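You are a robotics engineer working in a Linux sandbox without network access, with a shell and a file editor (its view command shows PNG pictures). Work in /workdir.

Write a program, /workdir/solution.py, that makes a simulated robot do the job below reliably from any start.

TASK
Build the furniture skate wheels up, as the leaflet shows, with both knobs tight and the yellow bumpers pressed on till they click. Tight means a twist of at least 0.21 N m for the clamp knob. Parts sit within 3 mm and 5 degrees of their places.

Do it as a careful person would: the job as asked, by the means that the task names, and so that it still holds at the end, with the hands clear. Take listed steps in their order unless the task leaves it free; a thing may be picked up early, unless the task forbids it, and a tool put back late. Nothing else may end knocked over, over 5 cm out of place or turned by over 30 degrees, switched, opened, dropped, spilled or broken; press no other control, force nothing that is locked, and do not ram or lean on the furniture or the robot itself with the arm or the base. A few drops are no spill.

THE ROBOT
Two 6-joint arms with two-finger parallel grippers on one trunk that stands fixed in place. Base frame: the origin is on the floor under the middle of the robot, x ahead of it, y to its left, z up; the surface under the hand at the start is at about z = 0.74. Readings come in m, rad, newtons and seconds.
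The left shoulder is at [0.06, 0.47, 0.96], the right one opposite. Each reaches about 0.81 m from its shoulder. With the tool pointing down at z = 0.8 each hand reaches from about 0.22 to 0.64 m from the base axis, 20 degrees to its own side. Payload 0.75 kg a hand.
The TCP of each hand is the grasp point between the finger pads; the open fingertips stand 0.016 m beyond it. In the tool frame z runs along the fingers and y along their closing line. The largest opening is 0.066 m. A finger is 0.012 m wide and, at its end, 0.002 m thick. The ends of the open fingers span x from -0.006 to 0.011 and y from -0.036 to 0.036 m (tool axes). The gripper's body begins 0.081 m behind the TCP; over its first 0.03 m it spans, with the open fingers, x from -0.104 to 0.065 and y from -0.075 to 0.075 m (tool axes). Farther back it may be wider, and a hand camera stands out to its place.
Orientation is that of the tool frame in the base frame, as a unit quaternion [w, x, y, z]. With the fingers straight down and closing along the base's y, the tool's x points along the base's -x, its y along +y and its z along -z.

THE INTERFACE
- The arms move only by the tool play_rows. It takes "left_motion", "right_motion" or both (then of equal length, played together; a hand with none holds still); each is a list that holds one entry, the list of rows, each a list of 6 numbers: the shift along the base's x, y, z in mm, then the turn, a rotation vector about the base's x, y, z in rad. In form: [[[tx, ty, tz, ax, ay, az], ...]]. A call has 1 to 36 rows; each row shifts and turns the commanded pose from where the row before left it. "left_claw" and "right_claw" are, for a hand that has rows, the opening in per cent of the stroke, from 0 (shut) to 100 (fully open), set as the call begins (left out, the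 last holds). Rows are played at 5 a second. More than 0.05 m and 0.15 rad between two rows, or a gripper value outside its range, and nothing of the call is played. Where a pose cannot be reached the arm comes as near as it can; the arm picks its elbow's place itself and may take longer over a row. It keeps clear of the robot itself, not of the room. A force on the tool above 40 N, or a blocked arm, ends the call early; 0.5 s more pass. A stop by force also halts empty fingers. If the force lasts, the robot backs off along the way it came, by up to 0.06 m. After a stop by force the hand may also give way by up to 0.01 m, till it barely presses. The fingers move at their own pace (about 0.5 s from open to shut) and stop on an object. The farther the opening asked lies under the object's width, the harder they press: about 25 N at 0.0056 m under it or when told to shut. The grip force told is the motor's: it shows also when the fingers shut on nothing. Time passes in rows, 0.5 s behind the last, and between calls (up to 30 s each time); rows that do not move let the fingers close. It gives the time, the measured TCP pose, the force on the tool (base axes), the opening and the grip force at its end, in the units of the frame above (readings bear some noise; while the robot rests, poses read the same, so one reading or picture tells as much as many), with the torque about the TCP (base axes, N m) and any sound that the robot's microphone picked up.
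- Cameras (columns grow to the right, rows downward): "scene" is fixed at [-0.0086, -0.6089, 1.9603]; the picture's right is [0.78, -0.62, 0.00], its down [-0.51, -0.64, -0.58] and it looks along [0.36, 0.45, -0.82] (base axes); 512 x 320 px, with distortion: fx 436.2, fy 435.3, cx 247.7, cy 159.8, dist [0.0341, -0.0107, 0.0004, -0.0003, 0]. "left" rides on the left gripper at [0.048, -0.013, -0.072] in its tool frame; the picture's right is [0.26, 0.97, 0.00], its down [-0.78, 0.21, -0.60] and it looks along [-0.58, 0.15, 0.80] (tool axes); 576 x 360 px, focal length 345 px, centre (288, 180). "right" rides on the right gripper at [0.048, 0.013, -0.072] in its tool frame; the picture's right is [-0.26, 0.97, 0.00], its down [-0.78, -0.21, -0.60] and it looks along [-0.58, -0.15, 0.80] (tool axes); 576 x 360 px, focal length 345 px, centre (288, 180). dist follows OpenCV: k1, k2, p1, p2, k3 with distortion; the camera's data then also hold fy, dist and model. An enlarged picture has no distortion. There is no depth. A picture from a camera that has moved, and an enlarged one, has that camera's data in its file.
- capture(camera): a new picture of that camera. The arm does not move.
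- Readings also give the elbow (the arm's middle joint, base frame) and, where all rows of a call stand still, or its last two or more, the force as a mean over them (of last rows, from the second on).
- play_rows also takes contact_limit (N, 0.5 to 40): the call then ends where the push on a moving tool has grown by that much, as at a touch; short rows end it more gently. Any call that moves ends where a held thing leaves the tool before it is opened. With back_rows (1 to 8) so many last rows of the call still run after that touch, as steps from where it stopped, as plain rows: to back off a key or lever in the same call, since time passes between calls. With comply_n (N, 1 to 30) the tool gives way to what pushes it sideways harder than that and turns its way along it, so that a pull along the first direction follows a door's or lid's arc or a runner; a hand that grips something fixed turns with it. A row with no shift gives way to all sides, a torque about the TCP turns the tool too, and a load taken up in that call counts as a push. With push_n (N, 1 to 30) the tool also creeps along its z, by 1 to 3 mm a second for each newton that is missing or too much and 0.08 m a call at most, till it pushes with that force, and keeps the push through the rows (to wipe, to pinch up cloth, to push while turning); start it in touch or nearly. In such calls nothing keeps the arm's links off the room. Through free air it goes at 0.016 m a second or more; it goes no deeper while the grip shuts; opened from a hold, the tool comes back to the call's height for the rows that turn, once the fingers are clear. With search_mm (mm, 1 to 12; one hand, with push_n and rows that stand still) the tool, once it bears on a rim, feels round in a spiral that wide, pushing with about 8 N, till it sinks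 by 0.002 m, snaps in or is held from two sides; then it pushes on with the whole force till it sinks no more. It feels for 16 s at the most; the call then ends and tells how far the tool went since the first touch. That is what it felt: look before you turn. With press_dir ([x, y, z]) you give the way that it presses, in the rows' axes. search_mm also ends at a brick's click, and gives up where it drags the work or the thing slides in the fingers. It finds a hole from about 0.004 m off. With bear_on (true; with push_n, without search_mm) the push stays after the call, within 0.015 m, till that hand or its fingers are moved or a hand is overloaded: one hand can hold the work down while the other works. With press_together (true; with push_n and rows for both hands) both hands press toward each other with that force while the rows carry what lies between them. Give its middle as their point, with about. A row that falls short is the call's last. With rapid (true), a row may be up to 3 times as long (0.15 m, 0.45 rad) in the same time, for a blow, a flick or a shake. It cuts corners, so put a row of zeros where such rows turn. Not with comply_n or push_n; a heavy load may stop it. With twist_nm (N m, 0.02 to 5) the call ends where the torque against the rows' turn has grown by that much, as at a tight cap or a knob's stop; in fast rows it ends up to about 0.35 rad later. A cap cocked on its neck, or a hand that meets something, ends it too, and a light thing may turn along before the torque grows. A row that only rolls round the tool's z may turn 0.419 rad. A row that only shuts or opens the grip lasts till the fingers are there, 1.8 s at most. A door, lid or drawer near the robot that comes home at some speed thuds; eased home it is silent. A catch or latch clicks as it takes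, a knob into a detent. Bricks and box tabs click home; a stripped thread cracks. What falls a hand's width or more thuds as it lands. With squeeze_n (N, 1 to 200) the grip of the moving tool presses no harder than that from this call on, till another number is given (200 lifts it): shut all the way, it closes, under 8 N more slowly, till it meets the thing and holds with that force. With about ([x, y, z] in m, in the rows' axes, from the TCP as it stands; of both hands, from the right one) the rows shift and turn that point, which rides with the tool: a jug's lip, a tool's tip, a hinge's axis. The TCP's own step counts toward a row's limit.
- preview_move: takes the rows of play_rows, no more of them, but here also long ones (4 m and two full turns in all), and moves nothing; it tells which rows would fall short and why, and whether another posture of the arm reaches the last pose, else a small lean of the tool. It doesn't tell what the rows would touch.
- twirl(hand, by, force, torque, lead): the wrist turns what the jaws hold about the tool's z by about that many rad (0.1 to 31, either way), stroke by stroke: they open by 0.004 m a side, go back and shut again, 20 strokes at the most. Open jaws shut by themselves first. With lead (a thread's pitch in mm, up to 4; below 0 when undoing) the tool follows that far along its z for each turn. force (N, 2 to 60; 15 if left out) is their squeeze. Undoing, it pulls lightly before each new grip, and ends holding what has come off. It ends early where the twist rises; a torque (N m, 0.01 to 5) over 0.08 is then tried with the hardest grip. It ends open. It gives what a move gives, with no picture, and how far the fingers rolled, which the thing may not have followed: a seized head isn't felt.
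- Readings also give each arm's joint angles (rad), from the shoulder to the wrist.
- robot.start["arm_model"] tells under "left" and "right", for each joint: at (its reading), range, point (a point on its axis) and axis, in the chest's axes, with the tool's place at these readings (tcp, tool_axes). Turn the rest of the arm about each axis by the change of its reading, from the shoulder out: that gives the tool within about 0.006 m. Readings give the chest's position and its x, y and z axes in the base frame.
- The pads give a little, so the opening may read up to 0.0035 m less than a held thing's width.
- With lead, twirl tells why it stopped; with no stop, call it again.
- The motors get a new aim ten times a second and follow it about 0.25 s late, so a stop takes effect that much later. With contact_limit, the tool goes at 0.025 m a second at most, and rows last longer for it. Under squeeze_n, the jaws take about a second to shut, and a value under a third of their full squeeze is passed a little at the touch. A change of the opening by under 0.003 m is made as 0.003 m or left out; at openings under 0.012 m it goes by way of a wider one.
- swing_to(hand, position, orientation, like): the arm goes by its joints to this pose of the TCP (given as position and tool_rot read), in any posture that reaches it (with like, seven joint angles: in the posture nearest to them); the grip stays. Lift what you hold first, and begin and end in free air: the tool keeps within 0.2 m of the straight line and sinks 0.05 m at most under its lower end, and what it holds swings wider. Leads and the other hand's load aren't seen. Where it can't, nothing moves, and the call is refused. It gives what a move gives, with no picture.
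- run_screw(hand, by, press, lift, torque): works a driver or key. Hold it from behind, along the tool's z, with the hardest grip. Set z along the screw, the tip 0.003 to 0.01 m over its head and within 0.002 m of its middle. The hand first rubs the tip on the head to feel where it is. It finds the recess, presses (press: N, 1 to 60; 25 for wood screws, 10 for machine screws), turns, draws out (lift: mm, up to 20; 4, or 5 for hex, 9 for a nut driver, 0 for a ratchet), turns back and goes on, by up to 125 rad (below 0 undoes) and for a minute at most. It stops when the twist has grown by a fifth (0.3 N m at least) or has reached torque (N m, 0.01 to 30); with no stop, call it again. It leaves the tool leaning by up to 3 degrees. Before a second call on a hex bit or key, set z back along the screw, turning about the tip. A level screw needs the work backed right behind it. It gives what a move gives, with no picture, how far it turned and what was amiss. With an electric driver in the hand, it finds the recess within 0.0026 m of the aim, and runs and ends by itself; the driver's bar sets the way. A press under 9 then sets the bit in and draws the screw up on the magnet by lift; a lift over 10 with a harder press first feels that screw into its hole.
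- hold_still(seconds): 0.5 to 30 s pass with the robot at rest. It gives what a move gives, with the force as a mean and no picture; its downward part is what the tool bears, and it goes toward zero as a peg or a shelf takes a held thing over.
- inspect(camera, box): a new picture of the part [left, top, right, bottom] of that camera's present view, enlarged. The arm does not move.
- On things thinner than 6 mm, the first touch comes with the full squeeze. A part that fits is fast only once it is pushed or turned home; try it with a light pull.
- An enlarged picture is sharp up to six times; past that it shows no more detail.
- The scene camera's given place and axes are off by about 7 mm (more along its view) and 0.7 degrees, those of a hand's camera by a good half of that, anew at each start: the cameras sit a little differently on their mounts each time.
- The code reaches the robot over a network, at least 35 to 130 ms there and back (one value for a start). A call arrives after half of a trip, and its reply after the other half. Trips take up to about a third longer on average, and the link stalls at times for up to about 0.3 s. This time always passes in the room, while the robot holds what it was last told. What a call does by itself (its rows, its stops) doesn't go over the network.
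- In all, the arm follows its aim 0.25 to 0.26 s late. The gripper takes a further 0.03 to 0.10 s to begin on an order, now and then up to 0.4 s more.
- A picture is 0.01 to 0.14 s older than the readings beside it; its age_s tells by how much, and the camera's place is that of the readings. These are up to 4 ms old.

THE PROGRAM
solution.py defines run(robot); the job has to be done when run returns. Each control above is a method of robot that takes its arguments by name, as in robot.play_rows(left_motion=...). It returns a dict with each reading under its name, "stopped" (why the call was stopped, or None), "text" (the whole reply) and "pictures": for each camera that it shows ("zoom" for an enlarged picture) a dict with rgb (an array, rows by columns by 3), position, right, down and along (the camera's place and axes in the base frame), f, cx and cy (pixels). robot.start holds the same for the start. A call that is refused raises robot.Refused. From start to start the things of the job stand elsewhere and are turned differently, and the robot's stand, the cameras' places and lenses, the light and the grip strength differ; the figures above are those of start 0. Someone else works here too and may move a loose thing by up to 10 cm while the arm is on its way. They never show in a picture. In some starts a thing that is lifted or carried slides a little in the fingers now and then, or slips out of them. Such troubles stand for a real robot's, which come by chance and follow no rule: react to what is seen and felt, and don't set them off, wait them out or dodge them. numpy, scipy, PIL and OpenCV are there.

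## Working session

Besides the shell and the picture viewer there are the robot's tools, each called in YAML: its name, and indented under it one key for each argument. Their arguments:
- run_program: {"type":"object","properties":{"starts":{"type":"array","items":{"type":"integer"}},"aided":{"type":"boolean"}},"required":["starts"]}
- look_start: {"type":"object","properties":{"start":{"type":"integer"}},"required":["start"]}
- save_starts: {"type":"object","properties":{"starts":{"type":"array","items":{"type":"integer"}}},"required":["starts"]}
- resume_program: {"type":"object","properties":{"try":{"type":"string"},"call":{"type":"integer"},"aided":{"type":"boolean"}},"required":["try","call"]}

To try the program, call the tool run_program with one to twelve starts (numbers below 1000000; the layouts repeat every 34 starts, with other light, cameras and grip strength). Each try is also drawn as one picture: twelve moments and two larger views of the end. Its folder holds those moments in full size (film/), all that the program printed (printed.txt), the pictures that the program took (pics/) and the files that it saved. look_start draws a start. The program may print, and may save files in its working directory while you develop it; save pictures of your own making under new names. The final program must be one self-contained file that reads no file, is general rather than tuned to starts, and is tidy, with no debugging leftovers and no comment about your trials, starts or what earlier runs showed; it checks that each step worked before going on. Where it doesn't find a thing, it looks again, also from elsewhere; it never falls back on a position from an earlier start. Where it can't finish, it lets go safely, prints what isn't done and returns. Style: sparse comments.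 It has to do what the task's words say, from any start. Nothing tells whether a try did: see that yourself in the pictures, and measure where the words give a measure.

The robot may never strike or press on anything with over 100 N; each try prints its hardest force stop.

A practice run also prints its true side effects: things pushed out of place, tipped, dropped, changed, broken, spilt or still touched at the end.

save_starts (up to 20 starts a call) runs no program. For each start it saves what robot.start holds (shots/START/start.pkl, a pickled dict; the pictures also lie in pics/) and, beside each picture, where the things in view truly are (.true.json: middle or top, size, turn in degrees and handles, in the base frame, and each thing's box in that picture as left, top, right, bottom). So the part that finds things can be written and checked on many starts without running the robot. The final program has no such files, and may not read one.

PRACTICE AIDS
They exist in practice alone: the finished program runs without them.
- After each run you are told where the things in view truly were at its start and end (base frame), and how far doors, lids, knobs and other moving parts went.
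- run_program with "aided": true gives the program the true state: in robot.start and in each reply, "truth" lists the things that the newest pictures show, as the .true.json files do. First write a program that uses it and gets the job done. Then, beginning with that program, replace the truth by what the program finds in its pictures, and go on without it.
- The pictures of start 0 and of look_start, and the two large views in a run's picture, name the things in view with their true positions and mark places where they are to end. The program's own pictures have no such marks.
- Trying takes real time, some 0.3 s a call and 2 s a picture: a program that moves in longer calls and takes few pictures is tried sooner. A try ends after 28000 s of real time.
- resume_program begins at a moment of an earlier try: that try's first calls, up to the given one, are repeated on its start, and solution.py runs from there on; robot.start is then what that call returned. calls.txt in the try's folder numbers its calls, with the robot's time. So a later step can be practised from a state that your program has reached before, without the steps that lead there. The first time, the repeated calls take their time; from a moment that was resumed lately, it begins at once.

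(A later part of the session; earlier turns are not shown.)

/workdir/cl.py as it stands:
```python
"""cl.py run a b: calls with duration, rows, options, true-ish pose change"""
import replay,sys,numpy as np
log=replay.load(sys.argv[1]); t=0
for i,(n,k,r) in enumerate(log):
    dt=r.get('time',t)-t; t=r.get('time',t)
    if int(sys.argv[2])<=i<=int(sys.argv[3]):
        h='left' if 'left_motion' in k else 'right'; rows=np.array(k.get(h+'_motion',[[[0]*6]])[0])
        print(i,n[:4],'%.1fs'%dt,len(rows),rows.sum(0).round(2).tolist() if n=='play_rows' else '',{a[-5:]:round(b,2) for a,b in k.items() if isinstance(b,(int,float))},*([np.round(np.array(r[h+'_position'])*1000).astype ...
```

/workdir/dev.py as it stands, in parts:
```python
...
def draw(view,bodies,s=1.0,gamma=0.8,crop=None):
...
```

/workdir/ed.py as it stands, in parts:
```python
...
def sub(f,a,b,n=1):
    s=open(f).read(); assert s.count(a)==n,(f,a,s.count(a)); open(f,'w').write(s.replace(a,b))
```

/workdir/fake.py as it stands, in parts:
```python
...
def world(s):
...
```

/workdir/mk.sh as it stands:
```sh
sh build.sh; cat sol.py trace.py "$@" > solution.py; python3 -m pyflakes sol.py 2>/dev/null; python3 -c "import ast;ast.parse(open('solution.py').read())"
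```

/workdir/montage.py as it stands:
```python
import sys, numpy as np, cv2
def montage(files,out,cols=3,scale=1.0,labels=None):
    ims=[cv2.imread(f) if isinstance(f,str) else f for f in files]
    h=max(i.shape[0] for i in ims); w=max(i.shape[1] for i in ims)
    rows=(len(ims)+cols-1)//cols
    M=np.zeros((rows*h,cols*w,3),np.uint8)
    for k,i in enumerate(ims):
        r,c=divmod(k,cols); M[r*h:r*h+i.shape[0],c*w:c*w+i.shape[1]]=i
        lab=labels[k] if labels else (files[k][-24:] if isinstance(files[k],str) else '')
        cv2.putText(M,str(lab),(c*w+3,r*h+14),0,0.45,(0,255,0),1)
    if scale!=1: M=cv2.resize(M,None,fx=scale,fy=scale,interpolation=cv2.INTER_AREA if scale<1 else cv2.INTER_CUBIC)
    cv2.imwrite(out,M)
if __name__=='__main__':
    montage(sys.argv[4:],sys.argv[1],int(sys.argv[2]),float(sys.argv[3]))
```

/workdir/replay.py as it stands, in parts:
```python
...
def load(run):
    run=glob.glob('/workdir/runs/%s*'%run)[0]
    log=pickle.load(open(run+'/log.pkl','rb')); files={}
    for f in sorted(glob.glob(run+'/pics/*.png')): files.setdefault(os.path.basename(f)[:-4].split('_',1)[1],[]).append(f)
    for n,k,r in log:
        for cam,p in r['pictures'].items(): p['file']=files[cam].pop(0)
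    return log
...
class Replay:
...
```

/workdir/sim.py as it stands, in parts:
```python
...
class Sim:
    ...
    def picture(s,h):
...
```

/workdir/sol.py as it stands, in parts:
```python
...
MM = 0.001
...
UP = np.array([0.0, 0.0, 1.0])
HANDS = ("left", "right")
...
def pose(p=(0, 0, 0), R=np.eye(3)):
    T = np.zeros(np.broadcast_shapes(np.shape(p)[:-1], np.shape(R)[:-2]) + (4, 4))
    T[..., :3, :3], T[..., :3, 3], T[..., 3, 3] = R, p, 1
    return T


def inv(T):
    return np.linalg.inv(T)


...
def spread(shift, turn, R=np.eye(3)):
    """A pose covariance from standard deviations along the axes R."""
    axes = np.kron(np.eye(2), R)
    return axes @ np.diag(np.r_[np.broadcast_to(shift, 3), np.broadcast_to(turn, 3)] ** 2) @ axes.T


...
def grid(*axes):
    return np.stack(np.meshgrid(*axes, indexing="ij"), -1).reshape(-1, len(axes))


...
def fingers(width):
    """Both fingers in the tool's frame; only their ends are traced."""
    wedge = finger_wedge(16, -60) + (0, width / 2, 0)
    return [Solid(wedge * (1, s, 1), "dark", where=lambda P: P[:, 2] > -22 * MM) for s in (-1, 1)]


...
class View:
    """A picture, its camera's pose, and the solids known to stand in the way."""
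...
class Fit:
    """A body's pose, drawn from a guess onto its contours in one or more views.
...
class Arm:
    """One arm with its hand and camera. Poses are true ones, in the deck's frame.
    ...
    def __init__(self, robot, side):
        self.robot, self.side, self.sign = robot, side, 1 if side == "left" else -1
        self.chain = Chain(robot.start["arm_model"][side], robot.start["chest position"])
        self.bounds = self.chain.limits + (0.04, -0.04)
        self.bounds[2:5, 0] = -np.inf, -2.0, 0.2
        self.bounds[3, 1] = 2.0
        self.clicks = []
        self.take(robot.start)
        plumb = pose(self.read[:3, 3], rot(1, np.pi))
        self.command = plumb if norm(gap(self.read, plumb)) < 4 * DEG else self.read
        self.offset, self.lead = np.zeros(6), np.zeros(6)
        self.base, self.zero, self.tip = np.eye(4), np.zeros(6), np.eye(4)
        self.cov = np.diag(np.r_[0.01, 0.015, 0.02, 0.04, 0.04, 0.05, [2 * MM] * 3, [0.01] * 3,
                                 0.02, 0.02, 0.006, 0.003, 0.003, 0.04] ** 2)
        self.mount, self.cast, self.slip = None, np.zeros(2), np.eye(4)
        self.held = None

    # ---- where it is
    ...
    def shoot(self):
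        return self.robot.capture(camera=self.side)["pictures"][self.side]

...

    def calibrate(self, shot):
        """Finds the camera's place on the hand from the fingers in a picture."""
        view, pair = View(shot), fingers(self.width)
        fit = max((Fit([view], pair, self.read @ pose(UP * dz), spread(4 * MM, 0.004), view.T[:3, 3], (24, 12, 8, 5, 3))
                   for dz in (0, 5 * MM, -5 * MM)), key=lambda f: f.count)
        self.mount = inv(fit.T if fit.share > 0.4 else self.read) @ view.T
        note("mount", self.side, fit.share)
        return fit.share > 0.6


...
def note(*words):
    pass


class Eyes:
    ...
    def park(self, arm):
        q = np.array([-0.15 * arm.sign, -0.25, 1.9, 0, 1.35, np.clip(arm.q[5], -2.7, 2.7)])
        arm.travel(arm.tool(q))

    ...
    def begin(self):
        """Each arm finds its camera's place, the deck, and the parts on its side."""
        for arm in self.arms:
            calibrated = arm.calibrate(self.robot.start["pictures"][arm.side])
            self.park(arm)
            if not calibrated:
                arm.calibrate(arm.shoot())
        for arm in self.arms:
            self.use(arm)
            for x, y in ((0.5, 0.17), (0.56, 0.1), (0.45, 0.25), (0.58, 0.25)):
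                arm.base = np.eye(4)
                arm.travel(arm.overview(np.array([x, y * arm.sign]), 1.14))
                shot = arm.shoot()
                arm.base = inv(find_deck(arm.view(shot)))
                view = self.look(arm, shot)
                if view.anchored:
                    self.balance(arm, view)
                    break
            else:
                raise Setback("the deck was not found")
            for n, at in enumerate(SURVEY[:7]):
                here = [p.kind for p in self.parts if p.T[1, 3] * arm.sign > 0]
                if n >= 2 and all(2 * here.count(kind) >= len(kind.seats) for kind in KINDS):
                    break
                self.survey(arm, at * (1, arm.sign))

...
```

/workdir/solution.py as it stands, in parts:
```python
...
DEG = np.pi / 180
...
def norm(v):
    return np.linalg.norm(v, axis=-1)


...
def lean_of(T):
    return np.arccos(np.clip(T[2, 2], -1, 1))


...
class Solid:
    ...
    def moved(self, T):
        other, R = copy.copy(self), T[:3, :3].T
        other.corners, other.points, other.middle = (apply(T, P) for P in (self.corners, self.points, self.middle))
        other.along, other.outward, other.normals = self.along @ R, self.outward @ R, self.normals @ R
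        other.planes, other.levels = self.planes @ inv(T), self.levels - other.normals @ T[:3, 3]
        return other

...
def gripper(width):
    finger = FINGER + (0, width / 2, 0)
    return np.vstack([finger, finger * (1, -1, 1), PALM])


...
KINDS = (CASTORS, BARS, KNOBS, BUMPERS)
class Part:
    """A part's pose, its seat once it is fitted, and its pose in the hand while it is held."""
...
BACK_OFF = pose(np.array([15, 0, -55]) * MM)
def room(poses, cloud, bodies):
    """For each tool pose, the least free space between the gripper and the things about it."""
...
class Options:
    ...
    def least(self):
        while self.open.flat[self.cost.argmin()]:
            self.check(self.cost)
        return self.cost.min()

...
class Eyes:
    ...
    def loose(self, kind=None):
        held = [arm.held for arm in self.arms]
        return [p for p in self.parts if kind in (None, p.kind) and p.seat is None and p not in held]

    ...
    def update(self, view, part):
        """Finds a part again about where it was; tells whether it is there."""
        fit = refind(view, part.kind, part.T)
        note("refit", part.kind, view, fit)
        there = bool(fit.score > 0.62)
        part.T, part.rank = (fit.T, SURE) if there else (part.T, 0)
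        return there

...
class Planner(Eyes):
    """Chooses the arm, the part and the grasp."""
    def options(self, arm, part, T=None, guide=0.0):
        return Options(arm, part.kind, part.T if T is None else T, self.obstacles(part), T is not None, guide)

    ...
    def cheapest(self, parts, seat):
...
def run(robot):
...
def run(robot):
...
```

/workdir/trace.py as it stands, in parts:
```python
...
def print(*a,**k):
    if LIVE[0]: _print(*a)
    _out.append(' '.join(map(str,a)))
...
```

```bash
cd /workdir; cat dev.py | head -60; cat > t.py <<'E'
from dev import *
import replay
for s in range(36):
    d=pickle.load(open(f'shots/{s}/start.pkl','rb'))
    class R: start=d
    o='%2d'%s
    for side in HANDS:
        a=Arm(R,side); shot=d['pictures'][side]
        view,pair=View(shot),fingers(a.width)
        fits=[Fit([view], pair, a.read @ pose(UP * dz), spread(4 * MM, 0.004), view.T[:3, 3], (24, 12, 8, 5, 3)) for dz in (0,5*MM,-5*MM,10*MM,-10*MM)]
        f=max(fits[:3],key=lambda f:f.count); g=max(fits,key=lambda f:f.count)
        o+='  | %.2f n%3.0f %s sd %s'%(f.share,f.count,((inv(a.read)@f.T)[:3,3]*1000).round(1),(np.sqrt(np.diag(f.cov))[:3]*1000).round(1))+(' alt %.2f %s'%(g.share,((inv(a.read)@g.T)[:3,3]*1000).round(1)) if g.count>f.count+3 else '')
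    print(o)
E
python3 t.py
```

```text
from sol import *
import pickle,json,glob
from montage import montage
np.set_printoptions(precision=2,suppress=True,linewidth=200)
def draw(view,bodies,s=1.0,gamma=0.8,crop=None):
    im=(255*(view.rgb/255)**gamma).astype(np.uint8)[:,:,::-1]
    o=np.zeros(2)
    if crop is not None:
        x0,y0,x1,y1=[int(c) for c in crop]; x0=max(x0,0);y0=max(y0,0); im=im[y0:y1,x0:x1]; o=np.array([x0,y0])
    im=cv2.resize(im,None,fx=s,fy=s,interpolation=cv2.INTER_CUBIC)
    for k,b in enumerate(bodies):
        Q,n,w,st=view.outline(b[0],b[1])
        col=b[2] if len(b)>2 else [(0,255,0),(255,0,255),(255,255,0),(0,0,255)][k%4]
        for u in (view.project(apply(b[1],Q))+0.5-o)*s-0.5: cv2.circle(im,(int(u[0]*16),int(u[1]*16)),int(10 if s>1.4 else 6),col,-1,cv2.LINE_AA,4)
    return im
def tool(r,h):
    q=r[h+'_tool_rot']; return pose(r[h+'_position'],Rotation.from_quat([q[1],q[2],q[3],q[0]]).as_matrix())
def hand_shots(path):
    log=pickle.load(open(path,'rb')); last=None; out=[]
    for n,k,r in log:
        if 'left_position' in r: last=r
        if n=='start': out+=[(h,r['pictures'][h],r) for h in HANDS]
        elif k.get('camera') in HANDS: out.append((k['camera'],list(r['pictures'].values())[0],last))
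    return out
DECKS={**{s:(535,-20) for s in (0,1,9,13,19,20,25,31,32,33)},**{s:(535,30) for s in (2,10,14)},**{s:(585,30) for s in (3,7,11,15,16,22,26,28,29,30)},**{s:(535,-70) for s in (4,5,8,12,17,18,24)},6:(635,80),21:(585,-20),27:(585,-20),23:(535,-120)}
def deck_pose(s): return pose([DECKS[s%34][0]/1000,DECKS[s%34][1]/1000,0.775])
from scipy.spatial import cKDTree
def tune(make,params,items,free=None,rounds=4,reach=3,cov=None,sig=1.0,pose_prior=None,verbose=True):
    """items: list of [view,T,(extra)] ; make(params,extra)->solids. Joint fit of the shape parameters and poses."""
    free=free or list(params); cov=spread(0.01,0.1) if cov is None else cov
    for rnd in range(rounds):
        H=np.eye(len(free))/sig**2*0.05; g=np.zeros(len(free)); cache={}; tot=0;sq=0;sh=[]
        for it in items:
            v,T=it[:2]; ex=it[2] if len(it)>2 else None
            if ex not in cache: cache[ex]=[make(params,ex)]+[make({**params,k:params[k]+0.3},ex) for k in free]
            S=cache[ex]
            guess=T if pose_prior is None else it[3]
            f=Fit([v],S[0],T,cov,reaches=(reach+2,reach,2)); it[1]=T=f.T; sh.append(f.share)
            Q,n,w,st=v.outline(S[0],T)
            if len(Q)<10: continue
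            P=apply(T,Q); uv=v.project(P); off,clear=v.edges(uv,n,st,reach)
            w=w*clear/(1+(off/1.5)**2)**2
            Jp=np.array([((v.project(apply(twist(np.eye(6)[i]*1e-5,T[:3,3]),P))-uv)*n).sum(1)/1e-5 for i in range(6)]).T
            Js=[]
            for S2 in S[1:]:
                Q2,n2,_,_=v.outline(S2,T); uv2=v.project(apply(T,Q2))
                d,j=cKDTree(np.c_[Q2*1000,n2*8]).query(np.c_[Q*1000,n*8])
                Js.append(np.where(d<3,((uv2[j]-uv)*n2[j]).sum(1),0)/0.3)
            Js=np.array(Js).T
            Pi=np.linalg.inv(cov); A=(Jp.T*w)@Jp+Pi; B=(Jp.T*w)@Js; gp=(Jp.T*w)@off
            if pose_prior is not None: gp=gp+Pi@gap(T,guess)
            H+=(Js.T*w)@Js-B.T@np.linalg.solve(A,B); g+=(Js.T*w)@off-B.T@np.linalg.solve(A,gp)
            tot+=w.sum(); sq+=(w*off**2).sum()
        d=np.linalg.solve(H,g)
        for k,x in zip(free,d): params[k]+=float(np.clip(x,-1.5,1.5))
        if verbose and rnd in(0,rounds-1): print('rms %.2f share %.2f'%((sq/tot)**.5,np.mean(sh)),' '.join(f'{k}={params[k]:.2f}±{s:.2f}' for k,s in zip(free,np.sqrt(np.diag(np.linalg.inv(H))))))
    return params
def mount_of(start,h):
    v=View(start['pictures'][h]); T=tool(start,h); F=fingers(start[h+'_gripper_width'])
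    f=max((Fit([v],F,T@pose(np.array(o)*MM),spread(0.004,0.004),v.T[:3,3],reaches=(24,12,8,5,3)) for o in [(0,0,0),(0,0,5),(0,0,-5)]),key=lambda f:f.share)
 0  | 0.68 n 83 [ 0.   1.  -7.7] sd [0.2 0.4 0.3]  | 0.74 n 93 [ 1.4 -1.3  3.5] sd [0.3 0.4 0.3]
 1  | 0.95 n116 [ 1.3 -2.1 -4.3] sd [0.2 0.4 0.3]  | 0.97 n121 [-5.   2.2 -0.6] sd [0.2 0.4 0.3]
 2  | 0.95 n119 [-6.1  1.2  0.3] sd [0.2 0.4 0.3]  | 0.64 n 79 [ 4.4  6.1 -3.1] sd [0.5 0.8 1.6] alt 0.93 [ 4.4  5.9 -2.9]
 3  | 0.82 n 96 [ 5.6  1.3 -8.5] sd [0.3 0.4 0.3]  | 0.97 n114 [ 7.6  0.4 -8.4] sd [0.3 0.4 0.3]
 4  | 0.92 n116 [ 0.  -3.1  3.3] sd [0.2 0.4 0.3]  | 0.93 n116 [-5.1  0.8  4.8] sd [0.2 0.4 0.3]
 5  | 0.81 n101 [4.1 1.7 1.4] sd [0.3 0.4 0.3]  | 0.88 n111 [ 0.  -1.3  3.9] sd [0.2 0.4 0.3]
 6  | 0.99 n124 [-4.5 -2.6  2.5] sd [0.2 0.4 0.3]  | 0.99 n124 [ 1.1 -1.8 -2.4] sd [0.2 0.4 0.3]
 7  | 0.76 n 96 [-1.8 -0.6  5.4] sd [0.3 0.4 0.3]  | 0.73 n 91 [-2.4 -0.4  5.3] sd [0.3 0.4 0.4]
 8  | 0.98 n123 [2.1 1.8 2.4] sd [0.2 0.4 0.3]  | 0.97 n121 [-8.4  1.1  3.8] sd [0.2 0.4 0.3]
 9  | 0.82 n103 [-1.7  0.3 -1.5] sd [0.2 0.4 0.3]  | 0.93 n116 [-3.2 -0.7  2. ] sd [0.2 0.4 0.3]
10  | 0.91 n112 [-0.3 -3.2  3.8] sd [0.2 0.4 0.3]  | 0.90 n109 [ 2.5  2.9 -6.9] sd [0.2 0.4 0.3]
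11  | 0.84 n104 [-0.3  1.  -4.4] sd [0.3 0.4 0.3]  | 0.91 n115 [-0.5  0.4  0.5] sd [0.2 0.4 0.3]
12  | 0.91 n115 [ 1.   3.8 -1.8] sd [0.2 0.4 0.3]  | 0.97 n119 [4.6 2.7 1.1] sd [0.3 0.4 0.3]
13  | 0.88 n111 [5.2 0.6 1. ] sd [0.2 0.4 0.3]  | 0.36 n 44 [ 3.   3.2 -0.2] sd [0.6 0.9 2. ] alt 0.53 [  4.6   5.7 -11.4]
14  | 0.86 n108 [ 0.9  0.8 -5. ] sd [0.2 0.4 0.3]  | 0.68 n 85 [-2.8 -2.8 -1.9] sd [0.2 0.4 0.4] alt 0.79 [-4.9 -5.5  4.8]
15  | 0.86 n108 [ 1.8  2.1 -1.7] sd [0.2 0.4 0.3]  | 0.85 n106 [-7.2 -0.9 10.1] sd [0.3 0.4 0.4]
16  | 0.86 n107 [-4.5 -0.7  5.6] sd [0.3 0.4 0.4]  | 0.86 n107 [-4.1 -3.9  4.3] sd [0.3 0.4 0.4]
17  | 0.93 n114 [ 1.2 -2.5 -4.5] sd [0.2 0.4 0.3]  | 0.88 n107 [-2.   4.9 -3.8] sd [0.3 0.4 0.3]
18  | 0.94 n114 [ 0.1 -1.7 -7.2] sd [0.2 0.4 0.3]  | 0.83 n100 [ 1.5  3.6 -6.2] sd [0.3 0.4 0.3]
19  | 0.97 n122 [-3.1  0.8  2.7] sd [0.3 0.4 0.3]  | 0.94 n112 [-3.4  6.1 -4.8] sd [0.2 0.4 0.3]
20  | 0.89 n112 [ 3.3 -0.7  0.1] sd [0.2 0.4 0.3]  | 0.83 n102 [ 1.6 -2.1 -4.9] sd [0.2 0.4 0.3]
21  | 0.84 n104 [ 1.2 -3.   2.3] sd [0.3 0.4 0.3]  | 0.97 n122 [ 1.8 -1.7  2.7] sd [0.2 0.4 0.3]
22  | 0.62 n 77 [-1.  -3.2  5.7] sd [0.3 0.4 0.4]  | 0.95 n112 [ 4.8  1.7 -8. ] sd [0.2 0.4 0.3]
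23  | 0.82 n103 [-2.4  4.  -0.2] sd [0.3 0.4 0.3]  | 0.98 n123 [-1.3 -2.1 -1.9] sd [0.2 0.4 0.3]
24  | 0.86 n105 [ 6.3  1.  -5.7] sd [0.2 0.4 0.3]  | 0.93 n116 [ 0.5 -4.9 -3.7] sd [0.2 0.4 0.3]
25  | 0.91 n114 [0.7 1.9 1.7] sd [0.2 0.4 0.3]  | 0.90 n112 [ 1.   0.9 -1.6] sd [0.2 0.4 0.3]
26  | 0.98 n122 [-2.   5.3  6.6] sd [0.2 0.4 0.3]  | 0.99 n122 [ 2.3 -0.5 -5. ] sd [0.2 0.4 0.3]
27  | 0.72 n 89 [ 1.   5.8 -2.6] sd [0.3 0.4 0.3]  | 0.85 n107 [-5.4 -1.5  3.3] sd [0.2 0.4 0.4]
28  | 0.88 n107 [ 6.6 -3.2 -1.3] sd [0.3 0.4 0.3]  | 0.98 n122 [ 3.3 -1.5 -2.5] sd [0.2 0.4 0.3]
29  | 0.90 n110 [ 2.8 -1.9 -5.2] sd [0.2 0.4 0.3]  | 0.90 n113 [-1.3  1.2  5.1] sd [0.3 0.4 0.3]
30  | 0.76 n 96 [-1.   3.9 -1.7] sd [0.2 0.4 0.3]  | 0.87 n108 [-3.3  2.2  1.3] sd [0.3 0.4 0.3]
31  | 0.84 n103 [ 3.   2.3 -3.4] sd [0.2 0.4 0.3]  | 0.88 n110 [-0.5 -1.8  3.9] sd [0.2 0.4 0.3]
32  | 0.92 n114 [-0.6  2.4  6.7] sd [0.2 0.4 0.3]  | 0.94 n117 [-2.8 -2.6  2.6] sd [0.3 0.4 0.3]
33  | 0.85 n106 [-1.9 -4.   2. ] sd [0.2 0.4 0.3]  | 0.92 n115 [-1.6 -1.2  6.1] sd [0.2 0.4 0.3]
34  | 0.94 n118 [-0.1  2.  -0.9] sd [0.2 0.3 0.3]  | 0.96 n120 [ 1.4  0.9 -3.7] sd [0.2 0.4 0.3]
35  | 0.80 n 99 [ 6.   1.7 -1.7] sd [0.3 0.4 0.3]  | 0.81 n101 [-0.6 -1.6 -2.8] sd [0.2 0.4 0.3]
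```

```bash
cd /workdir; cat > t.py <<'E'
from dev import *
ims=[]
for s,side in ((13,'right'),(14,'right'),(22,'left'),(0,'left'),(0,'right'),(7,'right')):
    d=pickle.load(open(f'shots/{s}/start.pkl','rb'))
    class R: start=d
    a=Arm(R,side); shot=d['pictures'][side]
    view,pair=View(shot),fingers(a.width)
    fits=[Fit([view], pair, a.read , spread(6 * MM, 0.004), view.T[:3, 3], (14, 8, 5, 3),start=np.r_[a.read[:3,:3]@o*MM,0,0,0]) for o in grid((-5,0,5),(-5,0,5),(-12,-6,0,6,12))]
    fits.sort(key=lambda f:-f.count); f=fits[0]
    print(s,side,[('%.2f'%f.share,((inv(a.read)@f.T)[:3,3]*1000).round(1).tolist()) for f in fits[:40:8]])
    ims.append(draw(view,[(pair,f.T)],gamma=0.6))
cv2.imwrite('v/m.png',np.vstack([np.hstack(ims[:3]),np.hstack(ims[3:])]))
E
time python3 t.py
```

```text
13 right [('0.84', [5.6, 5.5, -5.7]), ('0.84', [5.6, 5.5, -5.7]), ('0.33', [2.2, 2.3, 2.4]), ('0.25', [0.0, 1.1, 0.7]), ('0.19', [1.5, -6.1, -0.7])]
14 right [('0.80', [-4.8, -5.5, 4.7]), ('0.80', [-4.8, -5.5, 4.7]), ('0.67', [-2.8, -2.8, -1.8]), ('0.21', [-6.4, 0.9, 1.7]), ('0.18', [5.7, 2.9, -3.5])]
22 left [('0.63', [-1.0, -3.2, 5.7]), ('0.49', [-1.9, -3.3, 0.2]), ('0.48', [-2.4, -3.4, -2.8]), ('0.35', [3.1, -7.1, -4.4]), ('0.22', [6.5, -0.3, 3.3])]
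0 left [('0.68', [0.0, 1.0, -7.7]), ('0.68', [0.0, 1.0, -7.7]), ('0.35', [-4.0, -0.8, 0.9]), ('0.31', [-7.1, 7.3, 3.0]), ('0.24', [8.0, 3.6, -2.0])]
0 right [('0.75', [1.4, -1.3, 3.5]), ('0.75', [1.4, -1.3, 3.5]), ('0.56', [3.7, 1.7, -5.4]), ('0.47', [0.7, -1.1, -0.3]), ('0.34', [1.1, 3.0, 0.6])]
7 right [('0.73', [-2.4, -0.4, 5.4]), ('0.73', [-2.4, -0.4, 5.4]), ('0.52', [0.3, 2.1, -0.5]), ('0.49', [-1.3, -0.9, 2.2]), ('0.43', [3.0, -2.7, -12.7])]
real	0m4.419s
user	0m4.520s
sys	0m0.096s
```

View /workdir/v/m.png

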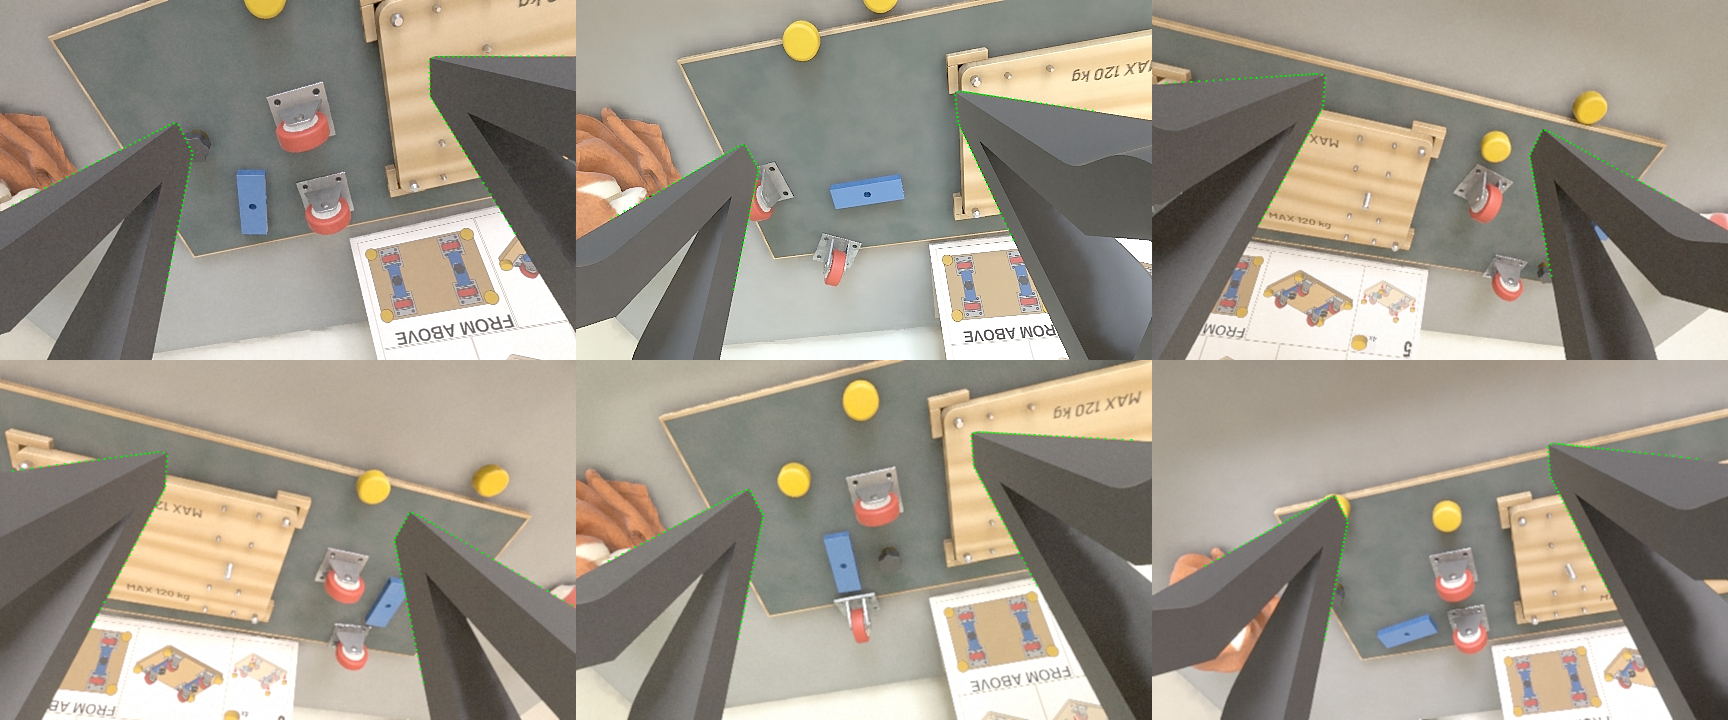

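```bash
cd /workdir; cp -r src src_old3; cat ed.py; cat > t.py <<'E'
from ed import *
sub(K,'''    def calibrate(self, shot):
        """Finds the camera's place on the hand from the fingers in a picture."""
        view, pair = View(shot), fingers(self.width)
        fit = max((Fit([view], pair, self.read @ pose(UP * dz), spread(4 * MM, 0.004), view.T[:3, 3], (24, 12, 8, 5, 3))
                   for dz in (0, 5 * MM, -5 * MM)), key=lambda f: f.count)
        self.mount = inv(fit.T if fit.share > 0.4 else self.read) @ view.T
        note("mount", self.side, fit.share)
        return fit.share > 0.6
''','''    def calibrate(self, shots):
        """Finds the camera's true place on the hand from the fingers in some pictures."""
        views, pair = [View(shot, self.mount) for shot in shots], fingers(self.width)
        starts = grid((-4, 0, 4), (-4, 0, 4), np.arange(-15, 16, 5)) * MM @ self.mount[:3, :3].T
        fit = max((Fit(views, pair, np.eye(4), spread(5 * MM, 0.004), self.mount[:3, 3], (14, 8, 5, 3), np.r_[d, 0, 0, 0])
                   for d in starts), key=lambda f: f.count)
        if fit.share > 0.4:
            self.mount = inv(fit.T) @ self.mount
        note("mount", self.side, fit.share, fit.x * 1000)
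''')
sub(K,'''        self.mount, self.cast, self.slip = None, np.zeros(2), np.eye(4)
        self.held = None
''','''        self.mount = inv(self.read) @ View(robot.start["pictures"][side]).T
        self.cast, self.slip, self.held = np.zeros(2), np.eye(4), None
''')
sub(J,'''            calibrated = arm.calibrate(self.robot.start["pictures"][arm.side])
            self.park(arm)
            if not calibrated:
                arm.calibrate(arm.shoot())
''','''            self.park(arm)
            arm.calibrate([self.robot.start["pictures"][arm.side], arm.shoot()])
''')
E
python3 t.py; sh mk.sh; cat > t.py <<'E'
from dev import *
import sol
for s in range(36):
    d=pickle.load(open(f'shots/{s}/start.pkl','rb'))
    class R: start=d
    o=['%2d'%s]
    sol.note=lambda w,side,share,x:o.append('| %.2f %s'%(share,x[:3].round(1)))
    for side in HANDS: Arm(R,side).calibrate([d['pictures'][side]])
    print(*o)
E
time python3 t.py
```

```text
K='src/d_kin.py'; F='src/e_find.py'; J='src/f_job.py'; C='src/c_vision.py'; A='src/a_base.py'; B='src/b_models.py'
def sub(f,a,b,n=1):
    s=open(f).read(); assert s.count(a)==n,(f,a,s.count(a)); open(f,'w').write(s.replace(a,b))
 0 | 0.68 [ 0.   1.  -7.7] | 0.75 [ 1.3 -1.2  3.5]
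 1 | 0.95 [ 1.2 -2.  -4.4] | 0.97 [-5.   2.1 -0.6]
 2 | 0.95 [-6.3  1.3  0.1] | 0.93 [ 4.2  5.8 -3. ]
 3 | 0.82 [ 5.6  1.3 -8.6] | 0.97 [ 7.4  0.4 -8.5]
 4 | 0.93 [ 0.  -3.1  3.4] | 0.93 [-5.3  0.7  4.7]
 5 | 0.81 [3.9 1.6 1.2] | 0.88 [-0.2 -1.3  3.8]
 6 | 0.99 [-4.8 -2.5  2.3] | 0.99 [ 0.8 -1.7 -2.5]
 7 | 0.76 [-1.9 -0.5  5.3] | 0.73 [-2.5 -0.4  5.3]
 8 | 0.99 [1.9 1.7 2.3] | 0.97 [-8.3  1.1  3.9]
 9 | 0.82 [-1.8  0.3 -1.5] | 0.93 [-3.2 -0.7  2. ]
10 | 0.92 [-0.5 -3.2  3.6] | 0.89 [ 2.4  2.9 -7. ]
11 | 0.84 [-0.5  1.1 -4.6] | 0.92 [-0.5  0.5  0.6]
12 | 0.91 [ 1.   3.8 -1.9] | 0.97 [4.2 2.7 0.9]
13 | 0.87 [5.1 0.7 0.9] | 0.84 [ 5.5  5.4 -5.9]
14 | 0.86 [ 0.7  0.8 -5. ] | 0.80 [-5.  -5.5  4.5]
15 | 0.87 [ 1.6  2.1 -1.8] | 0.85 [-7.4 -0.9 10.1]
16 | 0.86 [-4.5 -0.6  5.6] | 0.86 [-4.1 -3.9  4.3]
17 | 0.93 [ 1.1 -2.6 -4.4] | 0.88 [-2.   4.8 -3.8]
18 | 0.94 [-0.  -1.5 -7.3] | 0.85 [ 1.4  3.7 -6.3]
19 | 0.97 [-3.2  0.8  2.5] | 0.94 [-3.4  5.9 -4.8]
20 | 0.89 [ 3.1 -0.6 -0.1] | 0.84 [ 1.6 -2.  -4.9]
21 | 0.84 [ 0.9 -2.9  2.1] | 0.98 [ 1.5 -1.8  2.6]
22 | 0.62 [-1.1 -3.2  5.7] | 0.96 [ 4.8  1.6 -8. ]
23 | 0.82 [-2.4  3.9 -0.2] | 0.97 [-1.2 -2.1 -1.9]
24 | 0.86 [ 6.1  1.  -5.8] | 0.93 [ 0.5 -4.9 -3.8]
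25 | 0.92 [0.5 1.9 1.6] | 0.90 [ 0.7  0.9 -1.8]
26 | 0.98 [-2.1  5.3  6.6] | 0.98 [ 2.1 -0.5 -5.1]
27 | 0.72 [ 0.9  5.8 -2.7] | 0.86 [-5.5 -1.5  3.2]
28 | 0.88 [ 6.5 -3.1 -1.4] | 0.98 [ 3.2 -1.4 -2.6]
29 | 0.90 [ 2.6 -1.8 -5.4] | 0.91 [-1.5  1.1  4.9]
30 | 0.76 [-1.   3.9 -1.8] | 0.87 [-3.4  2.2  1.2]
31 | 0.84 [ 2.9  2.3 -3.4] | 0.88 [-0.7 -1.8  3.8]
32 | 0.92 [-0.8  2.4  6.6] | 0.95 [-3.  -2.5  2.4]
33 | 0.85 [-2.  -3.9  1.9] | 0.92 [-1.8 -1.2  6. ]
34 | 0.95 [-0.   1.9 -0.9] | 0.96 [ 1.4  0.9 -3.7]
35 | 0.80 [ 5.9  1.6 -1.8] | 0.81 [-0.8 -1.6 -3. ]
real	1m10.668s
user	1m10.028s
sys	0m0.783s
```

```bash
cd /workdir; grep -n 'PLAN\|DROP\|STUDY\|^[a-z]' runs/018_start8/trace.txt | tail -32 | cut -c1-180 | head -14; grep -n 'PLAN\|DROP\|STUDY\|^[a-z]' runs/018_start27/trace.txt | grep -A12 'DROP bumper' | cut -c1-190 | head -40
```

```text
380:433 688.1 PLAN bumper [-87.0 137.0 0.0] right cost 2.1 from [-93.0 -258.0 -21.0]  lean 35 q [ 38  28 123 -72  33 -50] -> lean 35 q [  63   60   50  -36   48 -112]
386:445 DROP bumper [-43.9 -58.2 92.5]
387:bumper: dropped
396:454 720.7 STUDY bumper 3 rank 0.92 n 132 at [-44.9 -133.0 -0.3] yaw 16 lean 2.2 afloat -0.9 [([0.675, 0.078, 0.764], 180)]
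400:454 720.7 PLAN bumper [-87.0 137.0 0.0] right cost 2.2 from [-97.9 -412.1 -21.1]  lean 35 q [ 18  26 127 -67  37 -44] -> lean 35 q [  63   61   49  -36   49 -112]
422:478 757.5 PLAN bumper [87.0 -137.0 0.0] right cost 0.5 from [-44.9 -133.0 -0.3]  lean 19 q [ 26  36  92  20  43 118] -> lean 20 q [ 22  54  56  13  54 137]
429:489 DROP bumper [84.2 -142.0 63.7]
430:bumper: dropped
437:499 796.5 STUDY bumper 3 rank 1.00 n 143 at [137.7 -145.1 -20.8] yaw -105 lean 1.9 afloat -0.3 [([0.675, 0.078, 0.764], 180), ([0.673, -0.215, 0.764], 180)]
441:bumper: no way was found to bring it there
447:508 810.0 STUDY bumper 3 rank 1.00 n 145 at [137.7 -145.2 -20.9] yaw 43 lean 2.4 afloat -0.6 [([0.675, 0.078, 0.764], 180), ([0.673, -0.215, 0.764], 180)]
451:bumper: no way was found to bring it there
460:517 824.3 STUDY bumper 3 rank 1.00 n 148 at [137.6 -145.0 -20.9] yaw 150 lean 1.3 afloat -0.2 [([0.675, 0.078, 0.764], 180), ([0.673, -0.215, 0.764], 180)]
464:bumper: no way was found to bring it there
341:378 DROP bumper [80.9 140.8 57.9]
342:bumper: dropped
350:388 609.1 STUDY bumper 3 rank 0.98 n 131 at [88.0 136.0 9.5] yaw -44 lean 33.0 afloat 1.4 [([0.676, 0.111, 0.793], 33)]
353:388 609.1 PLAN bumper [87.0 137.0 0.0] left cost 1.9 from [-74.9 427.9 -21.0]  lean 45 q [-23  33 120  97  35  44] -> lean 45 q [ -26   61   53  -31   27 -133]
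361:bumper: it has shifted too far in the fingers
369:407 645.5 PLAN bumper [87.0 137.0 0.0] left cost 2.6 from [-60.2 300.1 -21.0]  lean 45 q [ -5  43  95 -63  51 -52] -> lean 45 q [ -26   61   54  -31   26 -133]
377:bumper: it has shifted too far in the fingers
386:426 670.8 PLAN bumper [87.0 137.0 0.0] left cost 3.6 from [-58.4 300.0 -20.9]  lean 45 q [ -5  44  95 -63  51 -52] -> lean 45 q [ -26   61   53  -31   26 -133]
394:bumper: it has shifted too far in the fingers
403:445 694.9 PLAN bumper [87.0 137.0 0.0] left cost 4.6 from [-60.1 340.5 -20.6]  lean 45 q [ -2  38 108 -80  40 -47] -> lean 45 q [ -26   61   53  -31   26 -133]
411:bumper: it has shifted too far in the fingers
420:464 722.1 PLAN bumper [87.0 137.0 0.0] left cost 5.6 from [-59.9 339.9 -21.1]  lean 45 q [ -3  38 109 -81  39 -46] -> lean 45 q [ -26   61   53  -31   26 -133]
428:bumper: it has shifted too far in the fingers
```

```bash
cd /workdir; cat > t.py <<'E'
import replay,numpy as np,pickle,sys,glob
class Stop(BaseException): pass
def grab(run,call):
    src=glob.glob('/workdir/runs/%s*/solution.py'%run)[0]
    import types,io,contextlib
    m=types.ModuleType('m'); exec(compile(open(src).read(),src,'exec'),m.__dict__)
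    out={}
    old=m.Planner.plan
    def plan(s,kind,seat):
        if len(m._R[0].log)-1>=call:
            out.update(parts=[(p.kind.name,p.T,p.seat is not None) for p in s.parts],seat=seat,kind=kind.name,arms=[(a.base,a.zero,a.tip,a.mount,a.q) for a in s.arms]); raise replay.End
        return old(s,kind,seat)
    m.Planner.plan=plan
    try:
        with contextlib.redirect_stdout(io.StringIO()): m.run(replay.Replay(replay.load(run)))
    except replay.End: pass
    pickle.dump(out,open('v/%s_%d.pkl'%(run,call),'wb'))
grab(sys.argv[1],int(sys.argv[2]))
E
cp t.py grab.py; (python3 grab.py 018_start8 499 & python3 grab.py 018_start27 388; wait); cat >> fake.py <<'E'
def grabbed(name):
    d=pickle.load(open('v/%s.pkl'%name,'rb')); job=world(0); job.parts=[]; kinds={k.name:k for k in KINDS}
    for a,(a.base,a.zero,a.tip,a.mount,a.q) in zip(job.arms,d['arms']): pass
    for n,T,seated in d['parts']:
        p=Part(kinds[n],T); job.parts.append(p)
        if seated: p.seat=min(p.kind.seats,key=lambda S:norm(S[:3,3]-T[:3,3])); job.bench=job.bench+[x.moved(T) for x in p.kind.solids]
    k=kinds[d['kind']]
    return job,k,min(k.seats,key=lambda S:norm(S[:3,3]-d['seat'][:3,3]))
E
cat > t.py <<'E'
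from fake import *
for name in ('018_start8_499','018_start27_388'):
    job,k,seat=grabbed(name); print(name,seat[:3,3])
    for p in job.loose(k):
        print(p.T[:3,3]*1000,lean_of(p.T)/DEG)
        for a in job.arms:
            o=job.options(a,p); n=o.open.sum(); op=o.open.copy(); print(' ',a.side,n,o.least(),o.pair(job.options(a,p,seat,k.guide))[0])
            if n and np.isinf(o.least()):
                P=o.poses[op]; fr=np.minimum(*(room(P@T,gripper(0.053),o.bodies+o.own) for T in (np.eye(4),BACK_OFF))); i=np.argsort(-fr)[:8]; print(fr[i]*1000,np.arccos(-P[i,2,2])/DEG)
        print('  plan',job.cheapest([p],seat)[0])
E
python3 t.py
```

```text
018_start8_499 [ 0.09 -0.14  0.  ]
[139.67 148.11  -0.31] 177.53898920667038
  left 10 inf inf
[-12.79 -12.95 -13.   -13.36 -13.64 -21.05 -23.45 -34.88] [52.02 56.05 57.01 47.02 51.05 51.05 52.02 56.05]
  right 0 inf inf
  plan inf
[ 137.13 -144.75   -0.67] 178.09204909450622
  left 0 inf inf
  right 97 2.091421550609439 inf
  plan infDIVERGED at 108
Traceback (most recent call last):
  File "/workdir/t.py", line 3, in <module>
    job,k,seat=grabbed(name); print(name,seat[:3,3])
               ~~~~~~~^^^^^^
  File "/workdir/fake.py", line 37, in grabbed
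    for a,(a.base,a.zero,a.tip,a.mount,a.q) in zip(job.arms,d['arms']): pass
                                                            ~^^^^^^^^
KeyError: 'arms'
```

```bash
cd /workdir; grep -n -i "body\|itself\|as far as\|did not get" runs/01[2-8]*/trace.txt | cut -c1-230 | head -20
```

```text
runs/014_start5/trace.txt:465:700 ! None ['left hand out of reach, approached as far as the arm can: row 1 (row 1: the arm is stretched; short by 0.0 m and 0.052 rad)', 'stops so far: 2, the hardest at 40 N']
runs/017_start23/trace.txt:191:setback the left arm did not get where it was sent
runs/017_start23/trace.txt:193:setback the left arm did not get where it was sent
runs/017_start23/trace.txt:195:setback the left arm did not get where it was sent
runs/017_start23/trace.txt:197:setback the left arm did not get where it was sent
runs/017_start23/trace.txt:199:setback the left arm did not get where it was sent
runs/017_start23/trace.txt:201:setback the left arm did not get where it was sent
runs/017_start23/trace.txt:203:setback the left arm did not get where it was sent
runs/017_start23/trace.txt:205:setback the left arm did not get where it was sent
runs/017_start23/trace.txt:229:    raise Setback("the %s arm did not get where it was sent" % self.side)
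runs/017_start23/trace.txt:230:<run_path>.Setback: the left arm did not get where it was sent
runs/017_start29/trace.txt:82:setback the right arm did not get where it was sent
runs/017_start3/trace.txt:80:setback the right arm did not get where it was sent
runs/017_start3/trace.txt:82:setback the right arm did not get where it was sent
runs/017_start3/trace.txt:84:setback the right arm did not get where it was sent
runs/017_start3/trace.txt:86:setback the right arm did not get where it was sent
runs/017_start3/trace.txt:88:setback the right arm did not get where it was sent
runs/017_start3/trace.txt:90:setback the right arm did not get where it was sent
runs/017_start3/trace.txt:92:setback the right arm did not get where it was sent
runs/017_start3/trace.txt:94:setback the right arm did not get where it was sent
```

```bash
cd /workdir; grep -n -i "body\|itself\|as far as\|did not get" runs/01[68]*/trace.txt | cut -c1-330 | head -20; grep -n -i "body" runs/017*/trace.txt | cut -c1-300 | head -5
```

```text
runs/018_start7/trace.txt:208:216 !  ['left hand out of reach, approached as far as the arm can: row 18 (row 18: joint 2 at its end (1 is at the shoulder); short by 0.004 m and 0.07 rad)']
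runs/018_start7/trace.txt:209:keeper bar: the left arm did not get where it was sent
runs/018_start8/trace.txt:355:409 !  ["left hand out of reach, approached as far as the arm can: row 1 (row 1: the arm would meet the robot's body; short by 0.011 m and 0.017 rad)"]
runs/018_start8/trace.txt:356:bumper: the left arm did not get where it was sent
```

```bash
cd /workdir; sed -n '200,212p' runs/018_start7/trace.txt | cut -c1-200; python3 cl.py 018_start7 214 218;  sed -n '348,362p' runs/018_start8/trace.txt | cut -c1-200; python3 cl.py 018_start8 404 411; python3 - <<'E'
import replay,numpy as np
l=replay.load('018_start8'); print([l[i][2]['left_joint angles'] for i in (408,409)], l[409][2]['left_elbow'],l[409][2]['left_tool_rot'],l[409][2]['right_position'])
l=replay.load('018_start7'); print(l[216][2]['left_joint angles'], l[0][2]['arm_model']['left']['range'])
E
```

```text
203 337.0   width 0.0312
208 DROP keeper bar [82.0 240.7 120.7]
keeper bar: dropped
211 353.7 look left share 0.83 n 252 x [-0.3 0.4 0.1 -0.1 -0.1 -0.0] sd [0.9 0.5 0.3 0.1 0.2 0.0]
211 353.7   found keeper bar sc 1.00 n 112 shown 1.00 at [103.5 260.4 -21.1] yaw 67 lean 0.2 x [-0.0 0.1 0.1 0.1 0.2 6.6]
211 353.7   found clamp knob sc 0.48 n 26 shown 1.00 at [153.2 28.5 -10.9] yaw -25 lean 91.1 x [1.1 -0.3 -0.1 -0.2 -0.9 -5.6]
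213 356.0 look left share 0.95 n 90 x [0.1 0.1 0.0 -0.1 -0.0 -0.1] sd [0.9 1.1 0.3 0.3 0.4 0.1]
215 359.0 look left share 0.98 n 89 x [-0.1 -0.2 0.1 0.1 -0.0 -0.3] sd [1.1 1.1 1.2 0.3 0.4 0.2]
216 !  ['left hand out of reach, approached as far as the arm can: row 18 (row 18: joint 2 at its end (1 is at the shoulder); short by 0.004 m and 0.07 rad)']
keeper bar: the left arm did not get where it was sent
217 365.4 PLAN keeper bar [0.0 85.0 3.0] left cost 4.3 from [103.5 260.4 -21.1]  lean 30 q [-24  67  39  29  60 118] -> lean 30 q [-41  53  61  28  46 128]
219 371.6 look left share 0.99 n 71 x [-0.3 0.7 0.6 0.0 -0.1 -0.1] sd [0.7 0.8 0.9 0.4 0.4 0.2]
219 371.6   refit keeper bar sc 1.00 n 133 shown 0.80 at [104.0 260.0 -21.6] yaw 67 lean 0.4 x [0.5 -0.4 -0.5 0.3 -0.1 0.0]
214 play 3.0s 10 [-57.74, -19.75, -15.99, -0.0, -0.3, 1.06] {} [638 297 864] F [-19.4, 11.7, 2.0] M [-0.23, -0.12, -0.17] w 0.066 
215 capt 0.0s 1  {}
216 play 4.7s 35 [80.44, 35.42, -8.09, -2.27, 0.1, 3.71] {} [659 307 863] F [3.1, -0.6, 3.5] M [0.04, -0.32, 0.02] w 0.066 
217 hold 1.7s 1  {'conds': 1.0}
218 play 6.2s 27 [9.68, -30.32, -35.59, 1.15, 0.12, -2.84] {'_claw': 100.0} [668 279 826] F [-16.0, 8.2, 0.1] M [-0.15, -0.16, -0.06] w 0.066 
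406 643.6   face 0.985726167106149 0.2979243
406 643.6   face -0.9197739566690768 0.29431817
406 643.6   face -0.895354564353037 0.24798155
406 643.6 PLAN bumper [87.0 137.0 0.0] left cost 1.5 from [-186.1 282.3 -35.1]  lean 40 q [-58  28 133  99  32  30] -> lean 40 q [ -33   57   58  -19   26 -155]
408 649.6 look left share 0.94 n 121 x [-2.0 1.3 0.7 -0.2 -0.3 -0.1] sd [0.6 1.1 1.2 0.3 0.4 0.2]
408 649.6   refit bumper sc 0.99 n 57 shown 1.00 at [-184.5 280.7 -36.7] yaw -2 lean 0.9 x [1.5 -1.6 -1.6 0.2 -0.9 1.2]
408 649.6   face 0.9655970248698351 0.9834816
409 !  ["left hand out of reach, approached as far as the arm can: row 1 (row 1: the arm would meet the robot's body; short by 0.011 m and 0.017 rad)"]
bumper: the left arm did not get where it was sent
410 652.3 PLAN bumper [87.0 137.0 0.0] left cost 1.4 from [-184.5 280.7 -36.7]  lean 34 q [-29  44  91 -25  72 -29] -> lean 35 q [ -30   61   46  -26   43 -136]
412 659.4 look left share 1.00 n 36 x [-0.3 0.0 -0.0 0.0 0.0 -0.0] sd [0.5 1.5 1.4 0.6 0.5 0.1]
412 659.4   refit bumper sc 0.94 n 63 shown 1.00 at [-185.9 281.9 -36.2] yaw -1 lean 0.6 x [-1.3 1.3 -1.2 -0.6 -0.1 1.2]
412 659.4   found clamp knob sc 0.46 n 32 shown 0.76 at [-142.3 270.0 -10.9] yaw 180 lean 91.1 x [3.0 -5.3 -0.3 -0.0 0.9 -0.2]
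412 659.4   face 0.9783399333335007 0.9834123
414 662.2   eased miss [0.3 -0.2 -0.6 -0.1 -0.3 -0.1] F [2.4, -2.0, 3.4] M [0.1, 0.17, -0.13] w 53.0 tq -0.08
404 capt 0.0s 1  {}
405 play 2.6s 9 [47.1, 80.46, 12.33, -0.77, 0.44, 0.43] {} [682 130 874] F [17.2, -9.2, -5.0] M [0.16, 0.19, -0.02] w 0.066 
406 capt 0.0s 1  {}
407 play 6.0s 14 [-371.2, 91.36, -80.91, 0.34, 0.02, 0.14] {'_claw': 80.3} [316 221 831] F [0.2, -0.9, 3.3] M [0.1, -0.12, 0.17] w 0.053 
408 capt 0.0s 1  {}
409 play 1.2s 5 [26.53, -9.03, -66.09, -0.01, -0.01, 0.0] {} [316 222 830] F [-0.6, 0.6, 2.8] M [0.13, -0.14, 0.13] w 0.053 
410 hold 1.5s 1  {'conds': 1.0}
411 play 7.1s 30 [55.68, -3.38, -21.23, -0.67, 0.54, 3.34] {'_claw': 80.3} [370 217 808] F [1.7, -1.7, 3.9] M [0.15, 0.13, -0.11] w 0.053 Traceback (most recent call last):
  File "<stdin>", line 2, in <module>
KeyError: 'left_joint angles'
```

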